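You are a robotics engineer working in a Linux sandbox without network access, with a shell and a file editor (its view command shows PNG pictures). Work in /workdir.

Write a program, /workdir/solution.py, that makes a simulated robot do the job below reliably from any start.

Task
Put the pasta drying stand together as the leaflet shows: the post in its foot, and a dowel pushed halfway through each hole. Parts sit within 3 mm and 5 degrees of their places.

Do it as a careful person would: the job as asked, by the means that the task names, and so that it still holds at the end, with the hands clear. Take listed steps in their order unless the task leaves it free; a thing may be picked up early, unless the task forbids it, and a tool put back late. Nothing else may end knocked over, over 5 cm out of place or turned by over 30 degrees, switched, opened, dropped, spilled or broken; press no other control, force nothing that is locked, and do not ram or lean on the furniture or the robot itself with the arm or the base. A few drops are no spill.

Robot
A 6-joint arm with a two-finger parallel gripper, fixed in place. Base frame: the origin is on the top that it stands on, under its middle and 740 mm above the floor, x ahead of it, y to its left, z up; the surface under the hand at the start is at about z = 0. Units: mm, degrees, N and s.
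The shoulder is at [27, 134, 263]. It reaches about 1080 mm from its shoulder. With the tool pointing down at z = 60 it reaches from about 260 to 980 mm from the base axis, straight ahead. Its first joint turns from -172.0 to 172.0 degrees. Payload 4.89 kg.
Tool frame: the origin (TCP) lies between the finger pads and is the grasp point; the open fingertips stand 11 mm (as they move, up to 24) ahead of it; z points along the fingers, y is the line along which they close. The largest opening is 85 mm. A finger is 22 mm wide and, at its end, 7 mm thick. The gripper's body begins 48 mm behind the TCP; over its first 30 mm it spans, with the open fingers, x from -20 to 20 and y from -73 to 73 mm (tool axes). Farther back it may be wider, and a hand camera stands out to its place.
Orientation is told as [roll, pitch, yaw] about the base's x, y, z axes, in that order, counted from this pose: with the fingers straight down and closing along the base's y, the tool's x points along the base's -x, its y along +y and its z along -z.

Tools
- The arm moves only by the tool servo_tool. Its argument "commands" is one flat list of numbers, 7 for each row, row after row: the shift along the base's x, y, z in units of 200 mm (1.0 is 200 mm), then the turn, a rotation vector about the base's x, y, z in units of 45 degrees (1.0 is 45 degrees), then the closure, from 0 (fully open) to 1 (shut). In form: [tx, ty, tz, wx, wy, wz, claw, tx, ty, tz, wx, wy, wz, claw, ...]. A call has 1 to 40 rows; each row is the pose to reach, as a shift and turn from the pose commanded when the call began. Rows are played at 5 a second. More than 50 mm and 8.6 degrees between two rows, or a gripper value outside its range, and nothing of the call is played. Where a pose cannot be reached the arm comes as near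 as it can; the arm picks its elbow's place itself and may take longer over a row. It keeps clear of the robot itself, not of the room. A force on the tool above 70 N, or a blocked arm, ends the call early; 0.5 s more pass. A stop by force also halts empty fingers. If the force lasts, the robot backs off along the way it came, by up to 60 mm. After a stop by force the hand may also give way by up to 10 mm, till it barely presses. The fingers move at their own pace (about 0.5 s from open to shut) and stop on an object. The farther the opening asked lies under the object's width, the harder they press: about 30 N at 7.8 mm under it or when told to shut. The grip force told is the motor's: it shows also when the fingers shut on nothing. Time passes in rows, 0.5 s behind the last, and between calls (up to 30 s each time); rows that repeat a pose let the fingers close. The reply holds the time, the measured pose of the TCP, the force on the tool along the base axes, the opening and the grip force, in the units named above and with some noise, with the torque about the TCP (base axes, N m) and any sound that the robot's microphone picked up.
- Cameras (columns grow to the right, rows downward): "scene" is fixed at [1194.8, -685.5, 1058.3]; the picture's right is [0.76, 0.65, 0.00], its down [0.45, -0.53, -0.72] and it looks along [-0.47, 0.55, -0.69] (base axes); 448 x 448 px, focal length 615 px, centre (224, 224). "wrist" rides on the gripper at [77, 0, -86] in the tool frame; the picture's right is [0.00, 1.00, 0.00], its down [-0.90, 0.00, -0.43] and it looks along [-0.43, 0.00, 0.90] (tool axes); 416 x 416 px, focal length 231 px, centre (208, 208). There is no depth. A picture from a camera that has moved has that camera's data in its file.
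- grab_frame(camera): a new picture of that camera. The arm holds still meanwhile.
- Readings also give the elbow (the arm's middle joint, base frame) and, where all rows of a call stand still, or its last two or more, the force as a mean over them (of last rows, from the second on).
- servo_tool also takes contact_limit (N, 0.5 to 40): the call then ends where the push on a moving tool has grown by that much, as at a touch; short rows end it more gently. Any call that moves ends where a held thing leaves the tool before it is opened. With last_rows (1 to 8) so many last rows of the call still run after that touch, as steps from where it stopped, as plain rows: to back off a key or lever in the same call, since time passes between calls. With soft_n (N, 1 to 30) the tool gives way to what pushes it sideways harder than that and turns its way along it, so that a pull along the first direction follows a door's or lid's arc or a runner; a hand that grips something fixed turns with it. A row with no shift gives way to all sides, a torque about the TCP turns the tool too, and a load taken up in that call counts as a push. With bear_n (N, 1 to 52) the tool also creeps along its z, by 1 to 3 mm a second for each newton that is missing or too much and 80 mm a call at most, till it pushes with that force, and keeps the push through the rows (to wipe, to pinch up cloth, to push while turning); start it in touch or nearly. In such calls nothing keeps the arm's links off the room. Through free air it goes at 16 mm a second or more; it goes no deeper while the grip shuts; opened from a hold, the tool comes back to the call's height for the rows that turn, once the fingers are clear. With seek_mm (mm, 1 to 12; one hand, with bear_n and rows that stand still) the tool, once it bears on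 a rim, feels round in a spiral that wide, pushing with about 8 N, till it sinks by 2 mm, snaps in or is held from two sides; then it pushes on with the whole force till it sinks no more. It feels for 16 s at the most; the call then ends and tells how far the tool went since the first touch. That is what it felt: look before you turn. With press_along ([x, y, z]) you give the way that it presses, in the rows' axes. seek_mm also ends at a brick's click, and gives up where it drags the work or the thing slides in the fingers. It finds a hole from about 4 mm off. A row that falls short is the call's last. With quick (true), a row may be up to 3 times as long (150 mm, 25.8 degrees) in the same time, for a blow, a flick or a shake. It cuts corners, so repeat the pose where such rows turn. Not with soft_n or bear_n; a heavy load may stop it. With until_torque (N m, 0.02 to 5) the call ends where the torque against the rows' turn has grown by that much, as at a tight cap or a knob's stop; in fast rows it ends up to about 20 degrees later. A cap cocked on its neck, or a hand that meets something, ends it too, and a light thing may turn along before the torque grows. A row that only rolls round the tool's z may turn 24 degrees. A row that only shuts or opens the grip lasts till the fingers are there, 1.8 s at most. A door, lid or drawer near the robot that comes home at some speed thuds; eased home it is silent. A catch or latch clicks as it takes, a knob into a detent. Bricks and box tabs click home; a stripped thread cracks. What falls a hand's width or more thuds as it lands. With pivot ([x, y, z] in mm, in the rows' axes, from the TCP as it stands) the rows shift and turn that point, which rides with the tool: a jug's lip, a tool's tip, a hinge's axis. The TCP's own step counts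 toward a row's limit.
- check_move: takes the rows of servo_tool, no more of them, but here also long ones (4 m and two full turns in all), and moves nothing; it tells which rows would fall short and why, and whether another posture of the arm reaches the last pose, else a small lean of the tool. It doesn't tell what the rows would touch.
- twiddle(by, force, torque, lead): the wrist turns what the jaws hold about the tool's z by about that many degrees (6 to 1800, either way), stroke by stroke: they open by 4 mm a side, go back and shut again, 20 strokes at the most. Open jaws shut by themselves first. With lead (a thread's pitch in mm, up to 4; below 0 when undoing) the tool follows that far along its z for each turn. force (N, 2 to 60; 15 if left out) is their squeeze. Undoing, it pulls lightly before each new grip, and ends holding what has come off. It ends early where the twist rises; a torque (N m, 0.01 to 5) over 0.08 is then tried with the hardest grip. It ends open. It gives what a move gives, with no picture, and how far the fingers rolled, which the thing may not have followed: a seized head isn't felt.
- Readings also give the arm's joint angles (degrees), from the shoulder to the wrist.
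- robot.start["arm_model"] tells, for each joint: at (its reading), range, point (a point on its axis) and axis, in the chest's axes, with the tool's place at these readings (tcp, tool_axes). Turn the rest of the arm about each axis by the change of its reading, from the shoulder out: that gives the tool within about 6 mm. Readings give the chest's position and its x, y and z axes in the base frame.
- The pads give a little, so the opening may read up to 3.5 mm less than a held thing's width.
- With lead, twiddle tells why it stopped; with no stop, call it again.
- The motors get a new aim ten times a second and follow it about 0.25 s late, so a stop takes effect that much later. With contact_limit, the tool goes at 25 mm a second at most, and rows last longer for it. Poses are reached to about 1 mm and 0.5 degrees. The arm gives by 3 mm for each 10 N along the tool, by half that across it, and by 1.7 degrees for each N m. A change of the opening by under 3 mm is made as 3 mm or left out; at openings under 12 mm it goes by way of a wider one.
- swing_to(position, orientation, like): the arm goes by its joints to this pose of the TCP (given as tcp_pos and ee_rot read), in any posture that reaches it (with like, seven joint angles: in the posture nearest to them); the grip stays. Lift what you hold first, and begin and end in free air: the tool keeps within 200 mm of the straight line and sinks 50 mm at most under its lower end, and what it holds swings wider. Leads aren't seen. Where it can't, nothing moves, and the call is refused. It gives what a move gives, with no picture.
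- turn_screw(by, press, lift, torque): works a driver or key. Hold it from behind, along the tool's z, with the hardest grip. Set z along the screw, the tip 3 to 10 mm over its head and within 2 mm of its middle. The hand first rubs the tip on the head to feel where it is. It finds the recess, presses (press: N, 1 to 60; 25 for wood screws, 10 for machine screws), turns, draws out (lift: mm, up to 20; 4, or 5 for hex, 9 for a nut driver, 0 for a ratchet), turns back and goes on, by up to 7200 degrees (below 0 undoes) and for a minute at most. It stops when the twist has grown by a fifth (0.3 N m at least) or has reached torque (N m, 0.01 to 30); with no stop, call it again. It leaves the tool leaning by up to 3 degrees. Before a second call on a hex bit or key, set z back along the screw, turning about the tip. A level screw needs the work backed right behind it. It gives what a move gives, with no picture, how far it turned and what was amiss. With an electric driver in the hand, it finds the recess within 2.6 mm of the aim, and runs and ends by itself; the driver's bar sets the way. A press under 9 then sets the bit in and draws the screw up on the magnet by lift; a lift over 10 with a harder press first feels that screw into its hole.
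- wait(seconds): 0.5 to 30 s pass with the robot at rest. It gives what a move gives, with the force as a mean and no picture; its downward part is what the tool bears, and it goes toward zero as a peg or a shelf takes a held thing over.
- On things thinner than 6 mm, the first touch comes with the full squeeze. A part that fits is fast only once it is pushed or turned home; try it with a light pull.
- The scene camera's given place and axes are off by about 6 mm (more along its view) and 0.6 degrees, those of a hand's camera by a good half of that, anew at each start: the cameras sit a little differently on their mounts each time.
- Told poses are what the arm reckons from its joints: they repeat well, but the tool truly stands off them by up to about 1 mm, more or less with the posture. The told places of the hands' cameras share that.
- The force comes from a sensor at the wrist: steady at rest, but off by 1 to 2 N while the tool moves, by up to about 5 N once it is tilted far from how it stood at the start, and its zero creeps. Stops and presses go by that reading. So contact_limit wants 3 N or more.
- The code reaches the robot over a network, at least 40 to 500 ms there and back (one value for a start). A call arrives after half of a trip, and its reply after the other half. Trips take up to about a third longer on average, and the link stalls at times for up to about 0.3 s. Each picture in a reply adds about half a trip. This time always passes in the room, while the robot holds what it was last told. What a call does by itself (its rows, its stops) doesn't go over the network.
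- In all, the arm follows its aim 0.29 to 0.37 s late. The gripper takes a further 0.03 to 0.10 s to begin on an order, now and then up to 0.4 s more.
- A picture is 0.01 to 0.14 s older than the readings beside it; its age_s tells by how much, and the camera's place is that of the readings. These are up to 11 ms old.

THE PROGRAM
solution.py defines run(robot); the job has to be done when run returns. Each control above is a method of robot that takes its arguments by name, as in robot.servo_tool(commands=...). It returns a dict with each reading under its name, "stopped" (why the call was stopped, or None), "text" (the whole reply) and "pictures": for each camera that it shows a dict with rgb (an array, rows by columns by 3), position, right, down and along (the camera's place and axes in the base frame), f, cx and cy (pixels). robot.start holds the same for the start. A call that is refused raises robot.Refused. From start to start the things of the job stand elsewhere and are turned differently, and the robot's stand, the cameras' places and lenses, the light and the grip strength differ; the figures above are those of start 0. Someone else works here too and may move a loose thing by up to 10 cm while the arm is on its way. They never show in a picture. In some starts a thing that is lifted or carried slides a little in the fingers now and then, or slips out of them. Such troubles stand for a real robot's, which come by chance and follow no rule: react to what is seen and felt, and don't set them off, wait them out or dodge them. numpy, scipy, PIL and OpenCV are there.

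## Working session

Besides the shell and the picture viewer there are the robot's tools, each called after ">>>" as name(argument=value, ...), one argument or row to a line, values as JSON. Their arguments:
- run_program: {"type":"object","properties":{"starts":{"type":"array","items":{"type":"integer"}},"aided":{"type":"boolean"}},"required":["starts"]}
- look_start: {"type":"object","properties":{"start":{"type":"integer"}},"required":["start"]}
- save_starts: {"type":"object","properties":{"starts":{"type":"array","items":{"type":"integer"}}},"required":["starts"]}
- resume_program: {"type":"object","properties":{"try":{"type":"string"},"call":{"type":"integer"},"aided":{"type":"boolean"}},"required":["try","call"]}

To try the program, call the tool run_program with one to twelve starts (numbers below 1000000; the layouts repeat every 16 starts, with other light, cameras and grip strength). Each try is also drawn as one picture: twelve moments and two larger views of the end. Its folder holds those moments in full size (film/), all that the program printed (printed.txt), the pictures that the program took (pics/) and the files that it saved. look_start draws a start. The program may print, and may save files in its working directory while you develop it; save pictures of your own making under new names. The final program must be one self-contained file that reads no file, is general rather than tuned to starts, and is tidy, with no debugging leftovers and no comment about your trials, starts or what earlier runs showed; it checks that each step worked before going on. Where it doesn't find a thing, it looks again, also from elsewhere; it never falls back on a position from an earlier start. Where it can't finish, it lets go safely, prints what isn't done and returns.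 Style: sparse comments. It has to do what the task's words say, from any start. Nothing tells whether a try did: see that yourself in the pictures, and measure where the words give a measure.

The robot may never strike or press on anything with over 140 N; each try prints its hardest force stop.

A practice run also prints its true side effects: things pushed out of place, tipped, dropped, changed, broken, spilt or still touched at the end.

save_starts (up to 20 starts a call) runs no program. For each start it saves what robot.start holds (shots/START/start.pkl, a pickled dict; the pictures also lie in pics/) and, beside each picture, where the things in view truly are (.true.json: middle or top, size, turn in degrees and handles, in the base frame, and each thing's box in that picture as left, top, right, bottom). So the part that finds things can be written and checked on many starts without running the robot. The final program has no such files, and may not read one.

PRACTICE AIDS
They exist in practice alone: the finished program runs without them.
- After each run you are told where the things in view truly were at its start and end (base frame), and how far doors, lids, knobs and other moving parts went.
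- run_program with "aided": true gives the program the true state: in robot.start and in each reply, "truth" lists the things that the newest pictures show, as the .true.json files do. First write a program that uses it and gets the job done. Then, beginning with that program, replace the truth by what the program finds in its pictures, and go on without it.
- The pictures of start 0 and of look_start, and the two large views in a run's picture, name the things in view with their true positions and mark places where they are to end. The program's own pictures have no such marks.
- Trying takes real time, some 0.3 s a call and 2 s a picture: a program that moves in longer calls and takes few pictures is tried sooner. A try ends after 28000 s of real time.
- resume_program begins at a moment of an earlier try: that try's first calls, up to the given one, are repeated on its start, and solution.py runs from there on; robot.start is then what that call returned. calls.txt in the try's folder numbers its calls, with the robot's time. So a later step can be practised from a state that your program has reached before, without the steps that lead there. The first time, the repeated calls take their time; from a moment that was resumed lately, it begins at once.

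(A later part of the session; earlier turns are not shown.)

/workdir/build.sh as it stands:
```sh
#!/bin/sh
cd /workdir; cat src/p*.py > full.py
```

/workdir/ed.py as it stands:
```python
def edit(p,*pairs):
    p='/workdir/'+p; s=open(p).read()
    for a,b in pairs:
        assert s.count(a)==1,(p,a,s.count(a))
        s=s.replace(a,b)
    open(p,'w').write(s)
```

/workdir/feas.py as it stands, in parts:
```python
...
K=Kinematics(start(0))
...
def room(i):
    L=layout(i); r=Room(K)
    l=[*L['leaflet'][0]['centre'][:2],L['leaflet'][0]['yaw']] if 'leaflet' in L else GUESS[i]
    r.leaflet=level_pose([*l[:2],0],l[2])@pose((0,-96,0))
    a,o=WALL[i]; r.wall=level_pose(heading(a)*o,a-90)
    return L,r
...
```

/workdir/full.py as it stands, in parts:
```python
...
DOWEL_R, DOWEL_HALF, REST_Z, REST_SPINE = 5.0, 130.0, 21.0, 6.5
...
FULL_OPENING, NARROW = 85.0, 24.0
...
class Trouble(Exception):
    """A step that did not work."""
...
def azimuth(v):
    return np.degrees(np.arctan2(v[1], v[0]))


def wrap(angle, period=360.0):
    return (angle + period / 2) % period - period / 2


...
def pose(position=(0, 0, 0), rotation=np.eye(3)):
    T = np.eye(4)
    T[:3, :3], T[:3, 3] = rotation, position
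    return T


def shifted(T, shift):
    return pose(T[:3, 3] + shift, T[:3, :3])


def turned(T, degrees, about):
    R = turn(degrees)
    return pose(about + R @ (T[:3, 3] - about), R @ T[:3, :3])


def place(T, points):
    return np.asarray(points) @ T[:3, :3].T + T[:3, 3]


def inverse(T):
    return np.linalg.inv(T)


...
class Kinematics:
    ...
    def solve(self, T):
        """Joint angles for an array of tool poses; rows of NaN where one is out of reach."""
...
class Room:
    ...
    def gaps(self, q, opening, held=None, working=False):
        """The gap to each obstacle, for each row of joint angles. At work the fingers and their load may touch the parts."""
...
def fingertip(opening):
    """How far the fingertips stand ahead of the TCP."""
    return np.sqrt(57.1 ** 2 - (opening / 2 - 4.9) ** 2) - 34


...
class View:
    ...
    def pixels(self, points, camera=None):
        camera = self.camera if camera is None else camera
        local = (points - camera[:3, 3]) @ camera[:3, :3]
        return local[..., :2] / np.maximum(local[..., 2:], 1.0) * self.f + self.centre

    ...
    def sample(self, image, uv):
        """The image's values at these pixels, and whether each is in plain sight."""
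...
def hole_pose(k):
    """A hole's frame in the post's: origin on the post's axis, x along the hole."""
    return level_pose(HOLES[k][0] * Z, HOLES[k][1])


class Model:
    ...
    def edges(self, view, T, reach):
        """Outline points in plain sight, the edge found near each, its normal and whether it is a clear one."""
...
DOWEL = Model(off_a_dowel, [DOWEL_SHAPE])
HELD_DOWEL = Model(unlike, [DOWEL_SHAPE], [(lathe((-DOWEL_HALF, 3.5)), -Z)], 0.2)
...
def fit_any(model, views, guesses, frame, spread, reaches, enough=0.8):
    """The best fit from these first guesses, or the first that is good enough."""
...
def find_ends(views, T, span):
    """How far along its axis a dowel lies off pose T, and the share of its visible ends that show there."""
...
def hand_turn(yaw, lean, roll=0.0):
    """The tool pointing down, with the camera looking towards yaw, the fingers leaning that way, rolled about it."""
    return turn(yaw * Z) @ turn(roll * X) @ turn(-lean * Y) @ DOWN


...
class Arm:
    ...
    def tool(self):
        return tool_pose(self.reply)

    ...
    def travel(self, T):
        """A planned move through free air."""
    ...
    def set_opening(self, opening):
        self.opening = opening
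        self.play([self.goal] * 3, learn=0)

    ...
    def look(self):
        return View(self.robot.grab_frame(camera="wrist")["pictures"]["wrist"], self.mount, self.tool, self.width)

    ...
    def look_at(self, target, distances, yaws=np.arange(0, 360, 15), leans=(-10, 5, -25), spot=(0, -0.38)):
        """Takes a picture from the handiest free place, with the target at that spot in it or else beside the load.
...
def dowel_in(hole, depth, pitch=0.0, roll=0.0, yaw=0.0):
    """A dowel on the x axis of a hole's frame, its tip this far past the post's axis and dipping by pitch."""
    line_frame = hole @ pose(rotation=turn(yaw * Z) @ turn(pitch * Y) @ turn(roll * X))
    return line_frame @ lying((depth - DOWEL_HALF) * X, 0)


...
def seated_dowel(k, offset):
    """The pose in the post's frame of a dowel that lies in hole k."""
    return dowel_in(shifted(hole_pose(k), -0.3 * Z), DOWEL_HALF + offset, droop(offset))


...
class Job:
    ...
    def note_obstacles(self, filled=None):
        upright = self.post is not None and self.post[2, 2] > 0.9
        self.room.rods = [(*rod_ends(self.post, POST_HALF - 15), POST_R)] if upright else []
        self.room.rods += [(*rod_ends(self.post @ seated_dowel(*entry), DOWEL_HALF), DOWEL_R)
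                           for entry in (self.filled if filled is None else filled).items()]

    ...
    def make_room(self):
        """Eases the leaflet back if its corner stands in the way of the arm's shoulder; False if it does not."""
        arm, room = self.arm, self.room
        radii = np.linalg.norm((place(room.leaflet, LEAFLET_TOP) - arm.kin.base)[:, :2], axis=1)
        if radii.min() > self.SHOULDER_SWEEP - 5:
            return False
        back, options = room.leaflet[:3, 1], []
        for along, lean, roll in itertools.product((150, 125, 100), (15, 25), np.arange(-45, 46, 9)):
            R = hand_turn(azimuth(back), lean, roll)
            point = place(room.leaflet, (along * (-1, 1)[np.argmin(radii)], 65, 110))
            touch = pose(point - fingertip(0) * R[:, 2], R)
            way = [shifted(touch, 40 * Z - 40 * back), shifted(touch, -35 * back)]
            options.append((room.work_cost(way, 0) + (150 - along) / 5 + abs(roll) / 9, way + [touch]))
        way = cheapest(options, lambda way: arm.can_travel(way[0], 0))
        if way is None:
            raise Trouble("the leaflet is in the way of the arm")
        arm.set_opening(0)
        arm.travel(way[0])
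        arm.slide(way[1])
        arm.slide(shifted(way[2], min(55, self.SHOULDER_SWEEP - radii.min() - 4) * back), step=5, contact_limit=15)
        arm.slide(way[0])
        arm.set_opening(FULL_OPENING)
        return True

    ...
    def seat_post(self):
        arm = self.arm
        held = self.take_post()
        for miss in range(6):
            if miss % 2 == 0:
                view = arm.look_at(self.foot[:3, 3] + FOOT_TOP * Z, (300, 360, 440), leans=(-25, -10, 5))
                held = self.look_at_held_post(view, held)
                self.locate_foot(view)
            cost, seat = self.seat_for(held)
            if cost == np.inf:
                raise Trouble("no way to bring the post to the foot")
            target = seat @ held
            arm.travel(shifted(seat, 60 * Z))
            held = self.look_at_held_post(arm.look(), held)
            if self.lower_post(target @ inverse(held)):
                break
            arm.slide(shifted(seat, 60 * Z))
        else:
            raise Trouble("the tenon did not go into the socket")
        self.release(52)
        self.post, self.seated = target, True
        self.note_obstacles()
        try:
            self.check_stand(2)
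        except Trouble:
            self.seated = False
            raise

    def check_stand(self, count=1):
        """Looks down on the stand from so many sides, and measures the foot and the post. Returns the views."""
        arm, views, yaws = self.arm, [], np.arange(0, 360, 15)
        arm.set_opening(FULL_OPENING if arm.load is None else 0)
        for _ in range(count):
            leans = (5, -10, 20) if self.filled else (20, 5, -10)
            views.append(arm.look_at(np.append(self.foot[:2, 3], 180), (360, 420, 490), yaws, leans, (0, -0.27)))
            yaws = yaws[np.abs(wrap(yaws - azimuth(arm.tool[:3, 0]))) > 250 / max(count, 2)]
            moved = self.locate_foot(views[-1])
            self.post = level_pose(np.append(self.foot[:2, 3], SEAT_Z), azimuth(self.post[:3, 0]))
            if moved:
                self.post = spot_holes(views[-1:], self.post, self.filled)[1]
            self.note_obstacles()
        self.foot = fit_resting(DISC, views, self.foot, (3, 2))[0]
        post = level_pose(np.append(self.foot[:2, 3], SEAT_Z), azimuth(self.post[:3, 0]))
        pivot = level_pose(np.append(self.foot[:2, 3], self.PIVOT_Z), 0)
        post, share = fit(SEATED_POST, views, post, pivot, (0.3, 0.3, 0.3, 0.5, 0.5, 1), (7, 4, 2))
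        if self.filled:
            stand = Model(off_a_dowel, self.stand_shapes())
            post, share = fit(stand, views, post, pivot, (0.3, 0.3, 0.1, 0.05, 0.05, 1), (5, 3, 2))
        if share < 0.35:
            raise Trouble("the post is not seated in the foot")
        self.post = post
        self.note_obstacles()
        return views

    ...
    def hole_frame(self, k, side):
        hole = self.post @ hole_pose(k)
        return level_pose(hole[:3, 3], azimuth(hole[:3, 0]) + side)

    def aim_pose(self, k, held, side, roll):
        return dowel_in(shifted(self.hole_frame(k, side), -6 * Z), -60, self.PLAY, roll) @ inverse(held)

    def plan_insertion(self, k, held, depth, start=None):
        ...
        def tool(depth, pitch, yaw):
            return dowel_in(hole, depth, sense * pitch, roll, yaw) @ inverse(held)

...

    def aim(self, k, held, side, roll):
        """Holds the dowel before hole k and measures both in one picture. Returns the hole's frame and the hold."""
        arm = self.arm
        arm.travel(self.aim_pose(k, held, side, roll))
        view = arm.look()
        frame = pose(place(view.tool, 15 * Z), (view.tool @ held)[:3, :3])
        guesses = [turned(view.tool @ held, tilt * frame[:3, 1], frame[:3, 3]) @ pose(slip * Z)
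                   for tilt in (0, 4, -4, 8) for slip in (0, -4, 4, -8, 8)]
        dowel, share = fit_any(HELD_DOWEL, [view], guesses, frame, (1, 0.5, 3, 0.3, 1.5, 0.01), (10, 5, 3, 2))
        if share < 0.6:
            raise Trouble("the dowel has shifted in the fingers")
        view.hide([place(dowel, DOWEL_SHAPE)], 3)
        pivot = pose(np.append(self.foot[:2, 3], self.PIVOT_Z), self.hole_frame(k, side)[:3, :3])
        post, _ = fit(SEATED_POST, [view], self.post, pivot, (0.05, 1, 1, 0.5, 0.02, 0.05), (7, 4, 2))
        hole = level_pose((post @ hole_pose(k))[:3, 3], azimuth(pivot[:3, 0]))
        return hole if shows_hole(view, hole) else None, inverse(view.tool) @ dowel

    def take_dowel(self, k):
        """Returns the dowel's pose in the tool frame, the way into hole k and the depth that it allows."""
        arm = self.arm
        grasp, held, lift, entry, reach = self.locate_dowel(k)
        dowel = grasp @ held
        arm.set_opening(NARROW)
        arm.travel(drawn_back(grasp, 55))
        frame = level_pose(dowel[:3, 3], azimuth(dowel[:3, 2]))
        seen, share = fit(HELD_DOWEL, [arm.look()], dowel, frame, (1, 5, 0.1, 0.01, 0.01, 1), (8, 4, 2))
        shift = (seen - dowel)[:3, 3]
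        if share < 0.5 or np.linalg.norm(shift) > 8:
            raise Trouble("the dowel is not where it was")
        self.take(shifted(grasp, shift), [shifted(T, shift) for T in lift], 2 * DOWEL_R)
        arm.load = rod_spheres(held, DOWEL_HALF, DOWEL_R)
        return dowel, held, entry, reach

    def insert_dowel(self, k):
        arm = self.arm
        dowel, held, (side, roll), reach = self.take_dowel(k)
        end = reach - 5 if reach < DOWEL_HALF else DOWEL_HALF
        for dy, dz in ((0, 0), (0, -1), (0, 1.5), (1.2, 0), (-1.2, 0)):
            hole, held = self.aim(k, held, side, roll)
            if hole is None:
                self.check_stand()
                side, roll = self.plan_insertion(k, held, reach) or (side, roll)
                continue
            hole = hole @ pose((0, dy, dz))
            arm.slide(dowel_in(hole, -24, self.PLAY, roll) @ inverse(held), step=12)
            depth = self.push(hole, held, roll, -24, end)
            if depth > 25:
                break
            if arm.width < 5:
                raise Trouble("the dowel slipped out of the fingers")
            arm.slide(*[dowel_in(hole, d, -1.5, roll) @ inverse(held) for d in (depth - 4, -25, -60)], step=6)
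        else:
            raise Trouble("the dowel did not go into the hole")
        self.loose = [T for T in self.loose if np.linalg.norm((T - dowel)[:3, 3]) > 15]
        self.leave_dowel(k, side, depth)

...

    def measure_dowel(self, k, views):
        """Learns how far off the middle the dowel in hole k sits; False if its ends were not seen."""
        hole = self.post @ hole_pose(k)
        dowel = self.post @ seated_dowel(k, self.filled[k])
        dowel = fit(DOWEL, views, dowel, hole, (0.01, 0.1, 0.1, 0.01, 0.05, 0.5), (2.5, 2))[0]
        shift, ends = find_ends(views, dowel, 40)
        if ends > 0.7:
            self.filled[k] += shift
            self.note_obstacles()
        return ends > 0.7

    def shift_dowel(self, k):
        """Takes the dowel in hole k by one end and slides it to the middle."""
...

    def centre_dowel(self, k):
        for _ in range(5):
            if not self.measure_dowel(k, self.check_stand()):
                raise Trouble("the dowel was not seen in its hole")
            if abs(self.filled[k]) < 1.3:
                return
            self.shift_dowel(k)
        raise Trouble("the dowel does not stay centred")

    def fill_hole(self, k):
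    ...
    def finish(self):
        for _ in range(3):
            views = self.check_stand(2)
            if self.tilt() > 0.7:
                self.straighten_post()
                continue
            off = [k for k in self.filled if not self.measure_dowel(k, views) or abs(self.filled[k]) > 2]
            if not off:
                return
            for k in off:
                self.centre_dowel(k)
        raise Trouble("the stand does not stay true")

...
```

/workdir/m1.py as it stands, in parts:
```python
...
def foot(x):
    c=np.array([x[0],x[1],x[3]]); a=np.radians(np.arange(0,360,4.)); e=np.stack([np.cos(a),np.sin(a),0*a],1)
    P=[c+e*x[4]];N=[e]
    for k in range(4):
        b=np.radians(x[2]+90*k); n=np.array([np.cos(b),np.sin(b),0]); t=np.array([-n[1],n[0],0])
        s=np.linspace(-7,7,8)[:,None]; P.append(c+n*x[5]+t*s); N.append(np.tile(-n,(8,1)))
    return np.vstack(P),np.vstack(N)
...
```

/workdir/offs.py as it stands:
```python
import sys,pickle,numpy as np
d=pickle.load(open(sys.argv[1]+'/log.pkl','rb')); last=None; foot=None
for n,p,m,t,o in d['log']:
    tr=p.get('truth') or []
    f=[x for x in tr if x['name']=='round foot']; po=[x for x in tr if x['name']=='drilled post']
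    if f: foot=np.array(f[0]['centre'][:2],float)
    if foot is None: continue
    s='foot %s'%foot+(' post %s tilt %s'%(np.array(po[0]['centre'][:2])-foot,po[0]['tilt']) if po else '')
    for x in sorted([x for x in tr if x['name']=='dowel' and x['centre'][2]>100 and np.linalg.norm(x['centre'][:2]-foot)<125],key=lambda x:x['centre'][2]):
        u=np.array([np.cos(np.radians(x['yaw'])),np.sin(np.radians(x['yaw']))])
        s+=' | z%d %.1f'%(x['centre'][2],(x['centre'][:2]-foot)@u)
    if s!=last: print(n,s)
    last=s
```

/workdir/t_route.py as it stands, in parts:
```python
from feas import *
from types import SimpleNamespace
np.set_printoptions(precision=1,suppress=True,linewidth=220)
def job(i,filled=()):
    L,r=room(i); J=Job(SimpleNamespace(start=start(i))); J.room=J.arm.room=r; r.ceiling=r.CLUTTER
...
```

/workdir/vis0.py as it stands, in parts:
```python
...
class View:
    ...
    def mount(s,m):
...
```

```bash
cd /workdir && cat > t_mr.py <<'E'
from t_route import *
for i,d in ((10,(0,0)),(14,(0,0))):
    J=job(i); room=J.room; arm=J.arm; J.post=None; J.note_obstacles(); print(room.leaflet[:3,3],azimuth(room.leaflet[:3,0]),K.base)
    radii = np.linalg.norm((place(room.leaflet, LEAFLET_TOP) - arm.kin.base)[:, :2], axis=1)
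    back = room.leaflet[:3, 1]
    for along in (150,100,50,0):
      for lean,yaw in ((15,0),(25,0),(15,-30),(15,30)):
        s=''
        for roll in (-45,-30,-15,0,15,30,45):
            R = hand_turn(azimuth(back)+yaw, lean, roll)
            point = place(room.leaflet, (along * (-1, 1)[np.argmin(radii)], 65, 110))
            touch = pose(point - fingertip(0) * R[:, 2], R)
            way = [shifted(touch, 40 * Z - 40 * back), shifted(touch, -35 * back)]
            q=K.solve(way); g=room.gaps(q,0,working=True).min(0); s+=' %5d/%2d(%4.0f)'%(g.min(),g.argmin(),np.nan_to_num(q[0,0]))
        print(along,lean,'%3d'%yaw,s)
E
python t_mr.py
```

```text
[367.   19.1   0. ] -3.0000000000000004 [ 60.    0.  263.1]
150 15   0  -1000/ 0(   0) -1000/ 0(   0) -1000/ 0(   0) -1000/ 0(   0) -1000/ 0(   0)   -65/16( -33)   -67/16( -28)
150 25   0  -1000/ 0(   0) -1000/ 0(   0) -1000/ 0(   0) -1000/ 0(   0) -1000/ 0(   0)    -2/13( -42)   -39/16( -36)
150 15 -30  -1000/ 0(   0) -1000/ 0(   0) -1000/ 0(   0) -1000/ 0(   0) -1000/ 0(   0) -1000/ 0( -52)    15/ 6( -48)
150 15  30  -1000/ 0(   0) -1000/ 0(   0) -1000/ 0(   0) -1000/ 0(   0) -1000/ 0(   0)    14/ 2( -17)    -2/ 2( -10)
100 15   0  -1000/ 0(   0) -1000/ 0(   0) -1000/ 0(   0) -1000/ 0(   0)   -57/16( -34)   -68/16( -28)   -46/16( -25)
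100 25   0  -1000/ 0(   0) -1000/ 0(   0) -1000/ 0(   0) -1000/ 0(   0)   -26/13( -43)   -40/16( -36)   -68/16( -32)
100 15 -30  -1000/ 0(   0) -1000/ 0(   0) -1000/ 0(   0) -1000/ 0(   0) -1000/ 0(   0)    -2/13( -43)    26/ 2( -42)
100 15  30  -1000/ 0(   0) -1000/ 0(   0) -1000/ 0(   0) -1000/ 0(   0)   -31/16( -23)    14/ 2( -15)    -2/ 2(  -9)
50 15   0  -1000/ 0(   0) -1000/ 0(   0) -1000/ 0(   0) -1000/ 0( -37)   -70/16( -29)   -48/16( -25)   -17/16( -22)
50 25   0  -1000/ 0(   0) -1000/ 0(   0) -1000/ 0(   0) -1000/ 0( -45)   -31/16( -37)   -68/16( -32)   -68/16( -28)
50 15 -30  -1000/ 0(   0) -1000/ 0(   0) -1000/ 0(   0) -1000/ 0(   0)   -19/13( -38)   -27/16( -37)   -33/16( -37)
50 15  30  -1000/ 0(   0) -1000/ 0(   0) -1000/ 0(   0)   -70/16( -30)    11/16( -20)    14/ 2( -13)    -2/ 2(  -9)
0 15   0  -1000/ 0(   0) -1000/ 0(   0) -1000/ 0(   0)   -70/16( -31)   -54/16( -25)   -19/16( -22)    11/16( -20)
0 25   0  -1000/ 0(   0) -1000/ 0(   0) -1000/ 0( -48)   -13/16( -38)   -66/16( -32)   -68/16( -28)   -54/16( -25)
0 15 -30  -1000/ 0(   0) -1000/ 0(   0) -1000/ 0(   0) -1000/ 0( -32)   -65/16( -33)   -64/16( -33)   -64/16( -33)
0 15  30  -1000/ 0(   0) -1000/ 0(   0)   -22/16( -38)   -58/16( -26)    21/ 2( -18)    14/ 2( -12)    -2/ 2(  -8)
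[408.  -84.5   0. ] -6.000000000000001 [ 60.    0.  263.1]
150 15   0  -1000/ 0(   0) -1000/ 0(   0) -1000/ 0(   0) -1000/ 0(   0)  -319/16( -53)  -115/16( -44)    22/ 2( -39)
150 25   0  -1000/ 0(   0) -1000/ 0(   0) -1000/ 0(   0) -1000/ 0(   0)  -397/16( -59)  -284/16( -51)  -149/16( -45)
150 15 -30  -1000/ 0(   0) -1000/ 0(   0) -1000/ 0(   0) -1000/ 0(   0)  -358/16( -64)  -396/16( -58)  -364/16( -55)
150 15  30  -1000/ 0(   0) -1000/ 0(   0) -1000/ 0(   0) -1000/ 0( -57)   -53/16( -42)    14/ 2( -31)    -2/ 2( -25)
100 15   0  -1000/ 0(   0) -1000/ 0(   0) -1000/ 0(   0)  -368/16( -55)  -151/16( -46)    16/16( -39)    22/ 2( -35)
100 25   0  -1000/ 0(   0) -1000/ 0(   0) -1000/ 0(   0)  -391/16( -62)  -306/16( -52)  -148/16( -45)   -32/16( -41)
100 15 -30  -1000/ 0(   0) -1000/ 0(   0) -1000/ 0(   0) -1000/ 0(   0)  -362/16( -55)  -297/16( -52)  -249/16( -49)
100 15  30  -1000/ 0(   0) -1000/ 0(   0) -1000/ 0(   0)  -222/16( -48)    21/ 2( -37)    14/ 2( -28)    -2/ 2( -22)
50 15   0  -1000/ 0(   0) -1000/ 0(   0) -1000/ 0( -59)  -203/16( -48)   -12/16( -40)    23/ 2( -36)    22/ 2( -32)
50 25   0  -1000/ 0(   0) -1000/ 0(   0)  -365/16( -64)  -338/16( -54)  -168/16( -46)   -32/16( -41)    23/ 2( -38)
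50 15 -30  -1000/ 0(   0) -1000/ 0(   0) -1000/ 0(   0)  -289/16( -51)  -215/16( -48)  -166/16( -46)  -134/16( -45)
50 15  30  -1000/ 0( -82) -1000/ 0( -68)  -353/16( -54)   -62/16( -42)    21/ 2( -33)    14/ 2( -26)    -2/ 2( -21)
0 15   0  -1000/ 0(   0) -1000/ 0(   0)  -259/16( -50)   -53/16( -42)    24/ 2( -36)    23/ 2( -33)    22/ 2( -30)
0 25   0  -1000/ 0(   0) -1000/ 0( -66)  -367/16( -55)  -201/16( -47)   -49/16( -42)    25/ 2( -38)    23/ 2( -35)
0 15 -30  -1000/ 0(   0) -1000/ 0(   0) -1000/ 0( -47)  -117/16( -44)   -78/16( -43)   -52/16( -42)   -35/16( -41)
0 15  30   -233/16( -70) -1000/ 0(   0)  -204/16( -48)    23/ 2( -38)    21/ 2( -30)    14/ 2( -24)    -2/ 2( -19)
```

```bash
cd /workdir && python - <<'E'
from ed import edit
edit('src/p7_job.py',
('''        for along, lean, roll in itertools.product((150, 125, 100), (15, 25), np.arange(-45, 46, 9)):
            R = hand_turn(azimuth(back), lean, roll)
''','''        for along, lean, yaw, roll in itertools.product((150, 125, 100, 70), (15, 25), (0, 25, -25), np.arange(-45, 46, 9)):
            R = hand_turn(azimuth(back) + yaw, lean, roll)
'''),
('''(150 - along) / 5 + abs(roll) / 9, way + [touch]))''','''(150 - along + abs(yaw)) / 5 + abs(roll) / 9, way + [touch]))'''),
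('''            self.check_stand(2)
''','''            self.check_stand(0, 3)
'''),
('''    def check_stand(self, count=1):
        """Looks down on the stand from so many sides, and measures the foot and the post. Returns the views."""
        arm, views, yaws = self.arm, [], np.arange(0, 360, 15)
        arm.set_opening(FULL_OPENING if arm.load is None else 0)
        for _ in range(count):
            leans = (5, -10, 20) if self.filled else (20, 5, -10)
            views.append(arm.look_at(np.append(self.foot[:2, 3], 180), (360, 420, 490), yaws, leans, (0, -0.27)))
            yaws = yaws[np.abs(wrap(yaws - azimuth(arm.tool[:3, 0]))) > 250 / max(count, 2)]
''','''    def check_stand(self, *holes):
        """Looks down on the stand, once across each of these holes, and measures the foot and the post. Returns the views."""
        arm, views = self.arm, []
        arm.set_opening(FULL_OPENING if arm.load is None else 0)
        for k in holes:
            hole = self.post @ hole_pose(k)
            yaws = azimuth(hole[:3, 0]) + np.add.outer([90, 270], [0, -15, 15, -30, 30]).ravel()
            if views:
                yaws = yaws[np.abs(wrap(yaws - azimuth(-arm.tool[:3, 0]))) > 80]
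            middle = np.append(place(hole, 0.6 * self.filled.get(k, 0) * X)[:2], 180)
            views.append(arm.look_at(middle, (360, 420, 490), yaws, (5, -10, 20) if self.filled else (20, 5, -10), (0, -0.27)))
'''),
('''        return dowel_in(shifted(self.hole_frame(k, side), -6 * Z), -60, self.PLAY, roll) @ inverse(held)
''','''        """The tool pose from which the camera sees the hole just over the dowel's tip."""
        eye = place(inverse(held), self.arm.mount[:3, 3])
        drop = 15 - 43 * np.hypot(*eye[:2]) / (DOWEL_HALF - eye[2])
        return dowel_in(shifted(self.hole_frame(k, side), -drop * Z), -60, self.PLAY, roll) @ inverse(held)
'''),
('''    def aim(self, k, held, side, roll):
        """Holds the dowel before hole k and measures both in one picture. Returns the hole's frame and the hold."""
        arm = self.arm
        arm.travel(self.aim_pose(k, held, side, roll))
        view = arm.look()
        frame = pose(place(view.tool, 15 * Z), (view.tool @ held)[:3, :3])
        guesses = [turned(view.tool @ held, tilt * frame[:3, 1], frame[:3, 3]) @ pose(slip * Z)
                   for tilt in (0, 4, -4, 8) for slip in (0, -4, 4, -8, 8)]
        dowel, share = fit_any(HELD_DOWEL, [view], guesses, frame, (1, 0.5, 3, 0.3, 1.5, 0.01), (10, 5, 3, 2))
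        if share < 0.6:
            raise Trouble("the dowel has shifted in the fingers")
''','''    def look_at_held_dowel(self, view, held):
        """The dowel's pose. A slide along it can be told from a tilt only where its rear end shows too."""
        T = view.tool @ held
        frame = pose(place(view.tool, 15 * Z), T[:3, :3])
        both_ends = view.sample(view.log, view.pixels(place(T, -(DOWEL_HALF + 4) * Z)))[1]
        guesses = [turned(T, tilt * frame[:3, 1], frame[:3, 3]) @ pose(slip * Z)
                   for tilt in (0, -3, 3, -6, 6, -10) for slip in ((0, -4, 4, -8, 8) if both_ends else (0,))]
        spread = (0.1, 0.5, 2 if both_ends else 0.05, 0.3, 2, 0.01)
        dowel, share = fit_any(HELD_DOWEL, [view], guesses, frame, spread, (10, 5, 3, 2), 0.75)
        if share < 0.55:
            raise Trouble("the dowel has shifted in the fingers")
        return dowel

    def aim(self, k, held, side, roll):
        """Holds the dowel before hole k and measures both in one picture. Returns the hole's frame and the hold."""
        arm = self.arm
        arm.travel(self.aim_pose(k, held, side, roll))
        view = arm.look()
        dowel = self.look_at_held_dowel(view, held)
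'''),
('''frame, (1, 5, 0.1, 0.01, 0.01, 1), (8, 4, 2))
        shift = (seen - dowel)[:3, 3]
''','''frame, (0.1, 5, 0.3, 0.01, 0.1, 1), (8, 4, 2))
        shift = (seen - dowel)[:3, 3] * (1, 1, 0)
'''),
('((0, 0), (0, -1), (0, 1.5), (1.2, 0), (-1.2, 0))','((0, 0), (0, 0), (0, -2.5), (0, 2.5), (2, 0), (-2, 0))'),
('''                self.check_stand()
                side, roll''','''                self.check_stand(k)
                side, roll'''),
('''        shift, ends = find_ends(views, dowel, 40)
        if ends > 0.7:
            self.filled[k] += shift
            self.note_obstacles()
        return ends > 0.7
''','''        shift, ends = find_ends(views, dowel, span)
        if ends >= 0.5:
            self.filled[k] += shift
            self.note_obstacles()
        return ends >= 0.5
'''),
('''    def measure_dowel(self, k, views):''','''    def measure_dowel(self, k, views, span=20):'''),
('''    def centre_dowel(self, k):
        for _ in range(5):
            if not self.measure_dowel(k, self.check_stand()):
                raise Trouble("the dowel was not seen in its hole")
            if abs(self.filled[k]) < 1.3:
                return
            self.shift_dowel(k)
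        raise Trouble("the dowel does not stay centred")
''','''    def check_dowel(self, k):
        if self.measure_dowel(k, self.check_stand(k)):
            return
        views = self.check_stand(k, k)
        if not self.measure_dowel(k, views, 110):
            sides = [DOWEL.edges(view, self.post @ seated_dowel(k, self.filled[k]), 2)[3] for view in views]
            if np.concatenate(sides).mean() < 0.35:
                del self.filled[k]
            raise Trouble("the dowel was not seen in its hole")

    def centre_dowel(self, k):
        for _ in range(5):
            self.check_dowel(k)
            if abs(self.filled[k]) < 1.5:
                return
            self.shift_dowel(k)
        raise Trouble("the dowel does not stay centred")
'''),
('''            views = self.check_stand(2)
''','''            views = self.check_stand(1, 1)
'''),
('''            off = [k for k in self.filled if not self.measure_dowel(k, views) or abs(self.filled[k]) > 2]
            if not off:
                return
            for k in off:
                self.centre_dowel(k)
''','''            off = [k for k in self.filled if not self.measure_dowel(k, views) or abs(self.filled[k]) > 1.7]
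            if not off:
                return
            for k in off:
                self.shift_dowel(k) if abs(self.filled[k]) > 1.7 else self.centre_dowel(k)
'''),
)
E
./build.sh; grep -n "check_stand(" full.py; grep "measure_dowel" -A2 runs/028_start90/out.txt | grep "= {" | tail -22 | cut -c1-120; python offs.py runs/028_start90 | tail -8;  python offs.py runs/028_start80 | tail -16
```

```text
1377:            self.check_stand(0, 3)
1382:    def check_stand(self, *holes):
1595:                self.check_stand(k)
1645:        if self.measure_dowel(k, self.check_stand(k)):
1647:        views = self.check_stand(k, k)
1669:            views = self.check_stand(1, 1)
    = {0: -0.2, 1: 1.0, 2: -0.2, 3: 1.2, 4: -1.0, 5: 0.0}
    = {0: -0.2, 1: 1.2, 2: -0.2, 3: 1.2, 4: -1.0, 5: 0.0}
    = {0: -0.2, 1: 1.2, 2: 0.5, 3: 1.2, 4: -1.0, 5: 0.0}
    = {0: -0.2, 1: 1.2, 2: 0.5, 3: 0.8, 4: -1.0, 5: 0.0}
    = {0: -0.2, 1: 1.2, 2: 0.5, 3: 0.8, 4: 4.8, 5: 0.0}
    = {0: -0.2, 1: 1.2, 2: 0.5, 3: 0.8, 4: 4.8, 5: 0.2}
      = {0: -0.2, 1: 1.2, 2: 0.5, 3: 0.8, 4: 4.8, 5: 0.2}
    = {0: -0.2, 1: 1.2, 2: 0.5, 3: 0.8, 4: 4.8, 5: 0.2}
    = {0: -0.2, 1: 1.2, 2: 0.5, 3: 0.8, 4: 4.8, 5: 0.2}
    = {0: -0.2, 1: 1.2, 2: 0.5, 3: 0.8, 4: 4.8, 5: 0.2}
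    = {0: -0.2, 1: 1.2, 2: 0.5, 3: 0.5, 4: 4.8, 5: 0.2}
    = {0: -0.2, 1: 1.2, 2: 0.5, 3: 0.5, 4: 4.8, 5: 0.2}
    = {0: -0.2, 1: 1.2, 2: 0.5, 3: 0.5, 4: 4.8, 5: 0.2}
      = {0: -0.2, 1: 1.2, 2: 0.5, 3: 0.5, 4: 4.8, 5: 0.2}
    = {0: -0.2, 1: 1.2, 2: 0.5, 3: 0.5, 4: 4.8, 5: 0.2}
    = {0: -0.2, 1: 1.2, 2: 0.5, 3: 0.5, 4: 4.8, 5: 0.2}
    = {0: -0.2, 1: 1.2, 2: 0.5, 3: 0.5, 4: 4.8, 5: 0.2}
    = {0: -0.2, 1: 1.2, 2: 0.5, 3: 0.0, 4: 4.8, 5: 0.2}
    = {0: -0.2, 1: 1.2, 2: 0.5, 3: 0.0, 4: 4.8, 5: 0.2}
    = {0: -0.2, 1: 1.2, 2: 0.5, 3: 0.0, 4: 4.8, 5: 0.2}
      = {0: -0.2, 1: 1.2, 2: 0.5, 3: 0.0, 4: 4.8, 5: 0.2}
      = {0: -0.2, 1: 1.2, 2: 0.5, 3: 0.0, 4: -0.0, 5: 0.2}
154 foot [ 537. -108.] post [0. 0.] tilt 0 | z128 0.0 | z152 -1.4
187 foot [ 537. -108.] post [0. 0.] tilt 0 | z128 0.1 | z152 -2.8 | z176 0.0
225 foot [ 537. -108.] post [0. 0.] tilt 0 | z128 0.0 | z152 -2.8 | z176 0.0 | z200 -0.1
240 foot [ 537. -107.] post [-1.  0.] tilt 0 | z128 0.0 | z152 -2.2 | z176 0.0 | z200 3.0
255 foot [ 537. -107.] post [-1.  0.] tilt 0 | z128 1.0 | z152 -2.2 | z176 -0.4 | z200 1.0
291 foot [ 537. -107.] post [0. 0.] tilt 0 | z128 0.0 | z152 -1.4 | z176 -0.9 | z200 1.0 | z224 -0.6
325 foot [ 537. -107.] post [-1.  0.] tilt 0 | z128 0.0 | z152 -1.4 | z176 -1.3 | z200 1.0 | z224 4.2 | z248 -0.4
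362 foot [ 537. -107.] post [0. 0.] tilt 0 | z128 0.0 | z152 -1.4 | z176 -0.9 | z200 1.0 | z224 -0.6 | z248 0.9
44 foot [587. 197.] post [  81. -132.] tilt 80
46 foot [587. 197.] post [0. 2.] tilt 0
53 foot [587. 197.] post [0. 0.] tilt 0
89 foot [587. 197.] post [0. 0.] tilt 0 | z128 1.0
126 foot [583. 195.] post [0. 0.] tilt 0 | z128 1.0 | z152 -5.0
139 foot [583. 195.] post [0. 0.] tilt 0 | z128 1.0 | z152 -0.9
168 foot [583. 195.] post [0. 0.] tilt 0 | z128 1.0 | z152 0.0 | z173 99.3
189 foot [583. 195.] post [0. 0.] tilt 0 | z128 1.0 | z152 0.0 | z176 -1.4
202 foot [583. 195.] post [0. 0.] tilt 0 | z128 1.0 | z152 0.0 | z176 0.0
234 foot [583. 195.] post [0. 0.] tilt 0 | z128 1.0 | z152 0.0 | z176 0.9 | z199 47.0
262 foot [583. 195.] post [0. 0.] tilt 0 | z128 1.0 | z152 0.0 | z176 3.1 | z200 0.0
296 foot [583. 195.] post [0. 0.] tilt 0 | z128 1.0 | z152 0.0 | z176 3.1 | z200 2.0 | z224 -1.4
329 foot [583. 195.] post [0. 0.] tilt 0 | z128 0.0 | z152 -0.9 | z176 3.1 | z200 3.0 | z224 -7.2 | z248 -0.9
349 foot [583. 195.] post [0. 0.] tilt 0 | z128 1.0 | z152 -0.9 | z176 0.9 | z200 4.0 | z224 -7.2 | z248 -0.9
364 foot [583. 195.] post [0. 0.] tilt 0 | z128 1.0 | z152 -0.9 | z176 0.9 | z200 4.0 | z224 -0.5 | z248 -1.4
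387 foot [583. 195.] post [0. 0.] tilt 0 | z128 1.0 | z152 -0.9 | z176 0.9 | z200 -0.0 | z224 -1.4 | z248 -1.4
```

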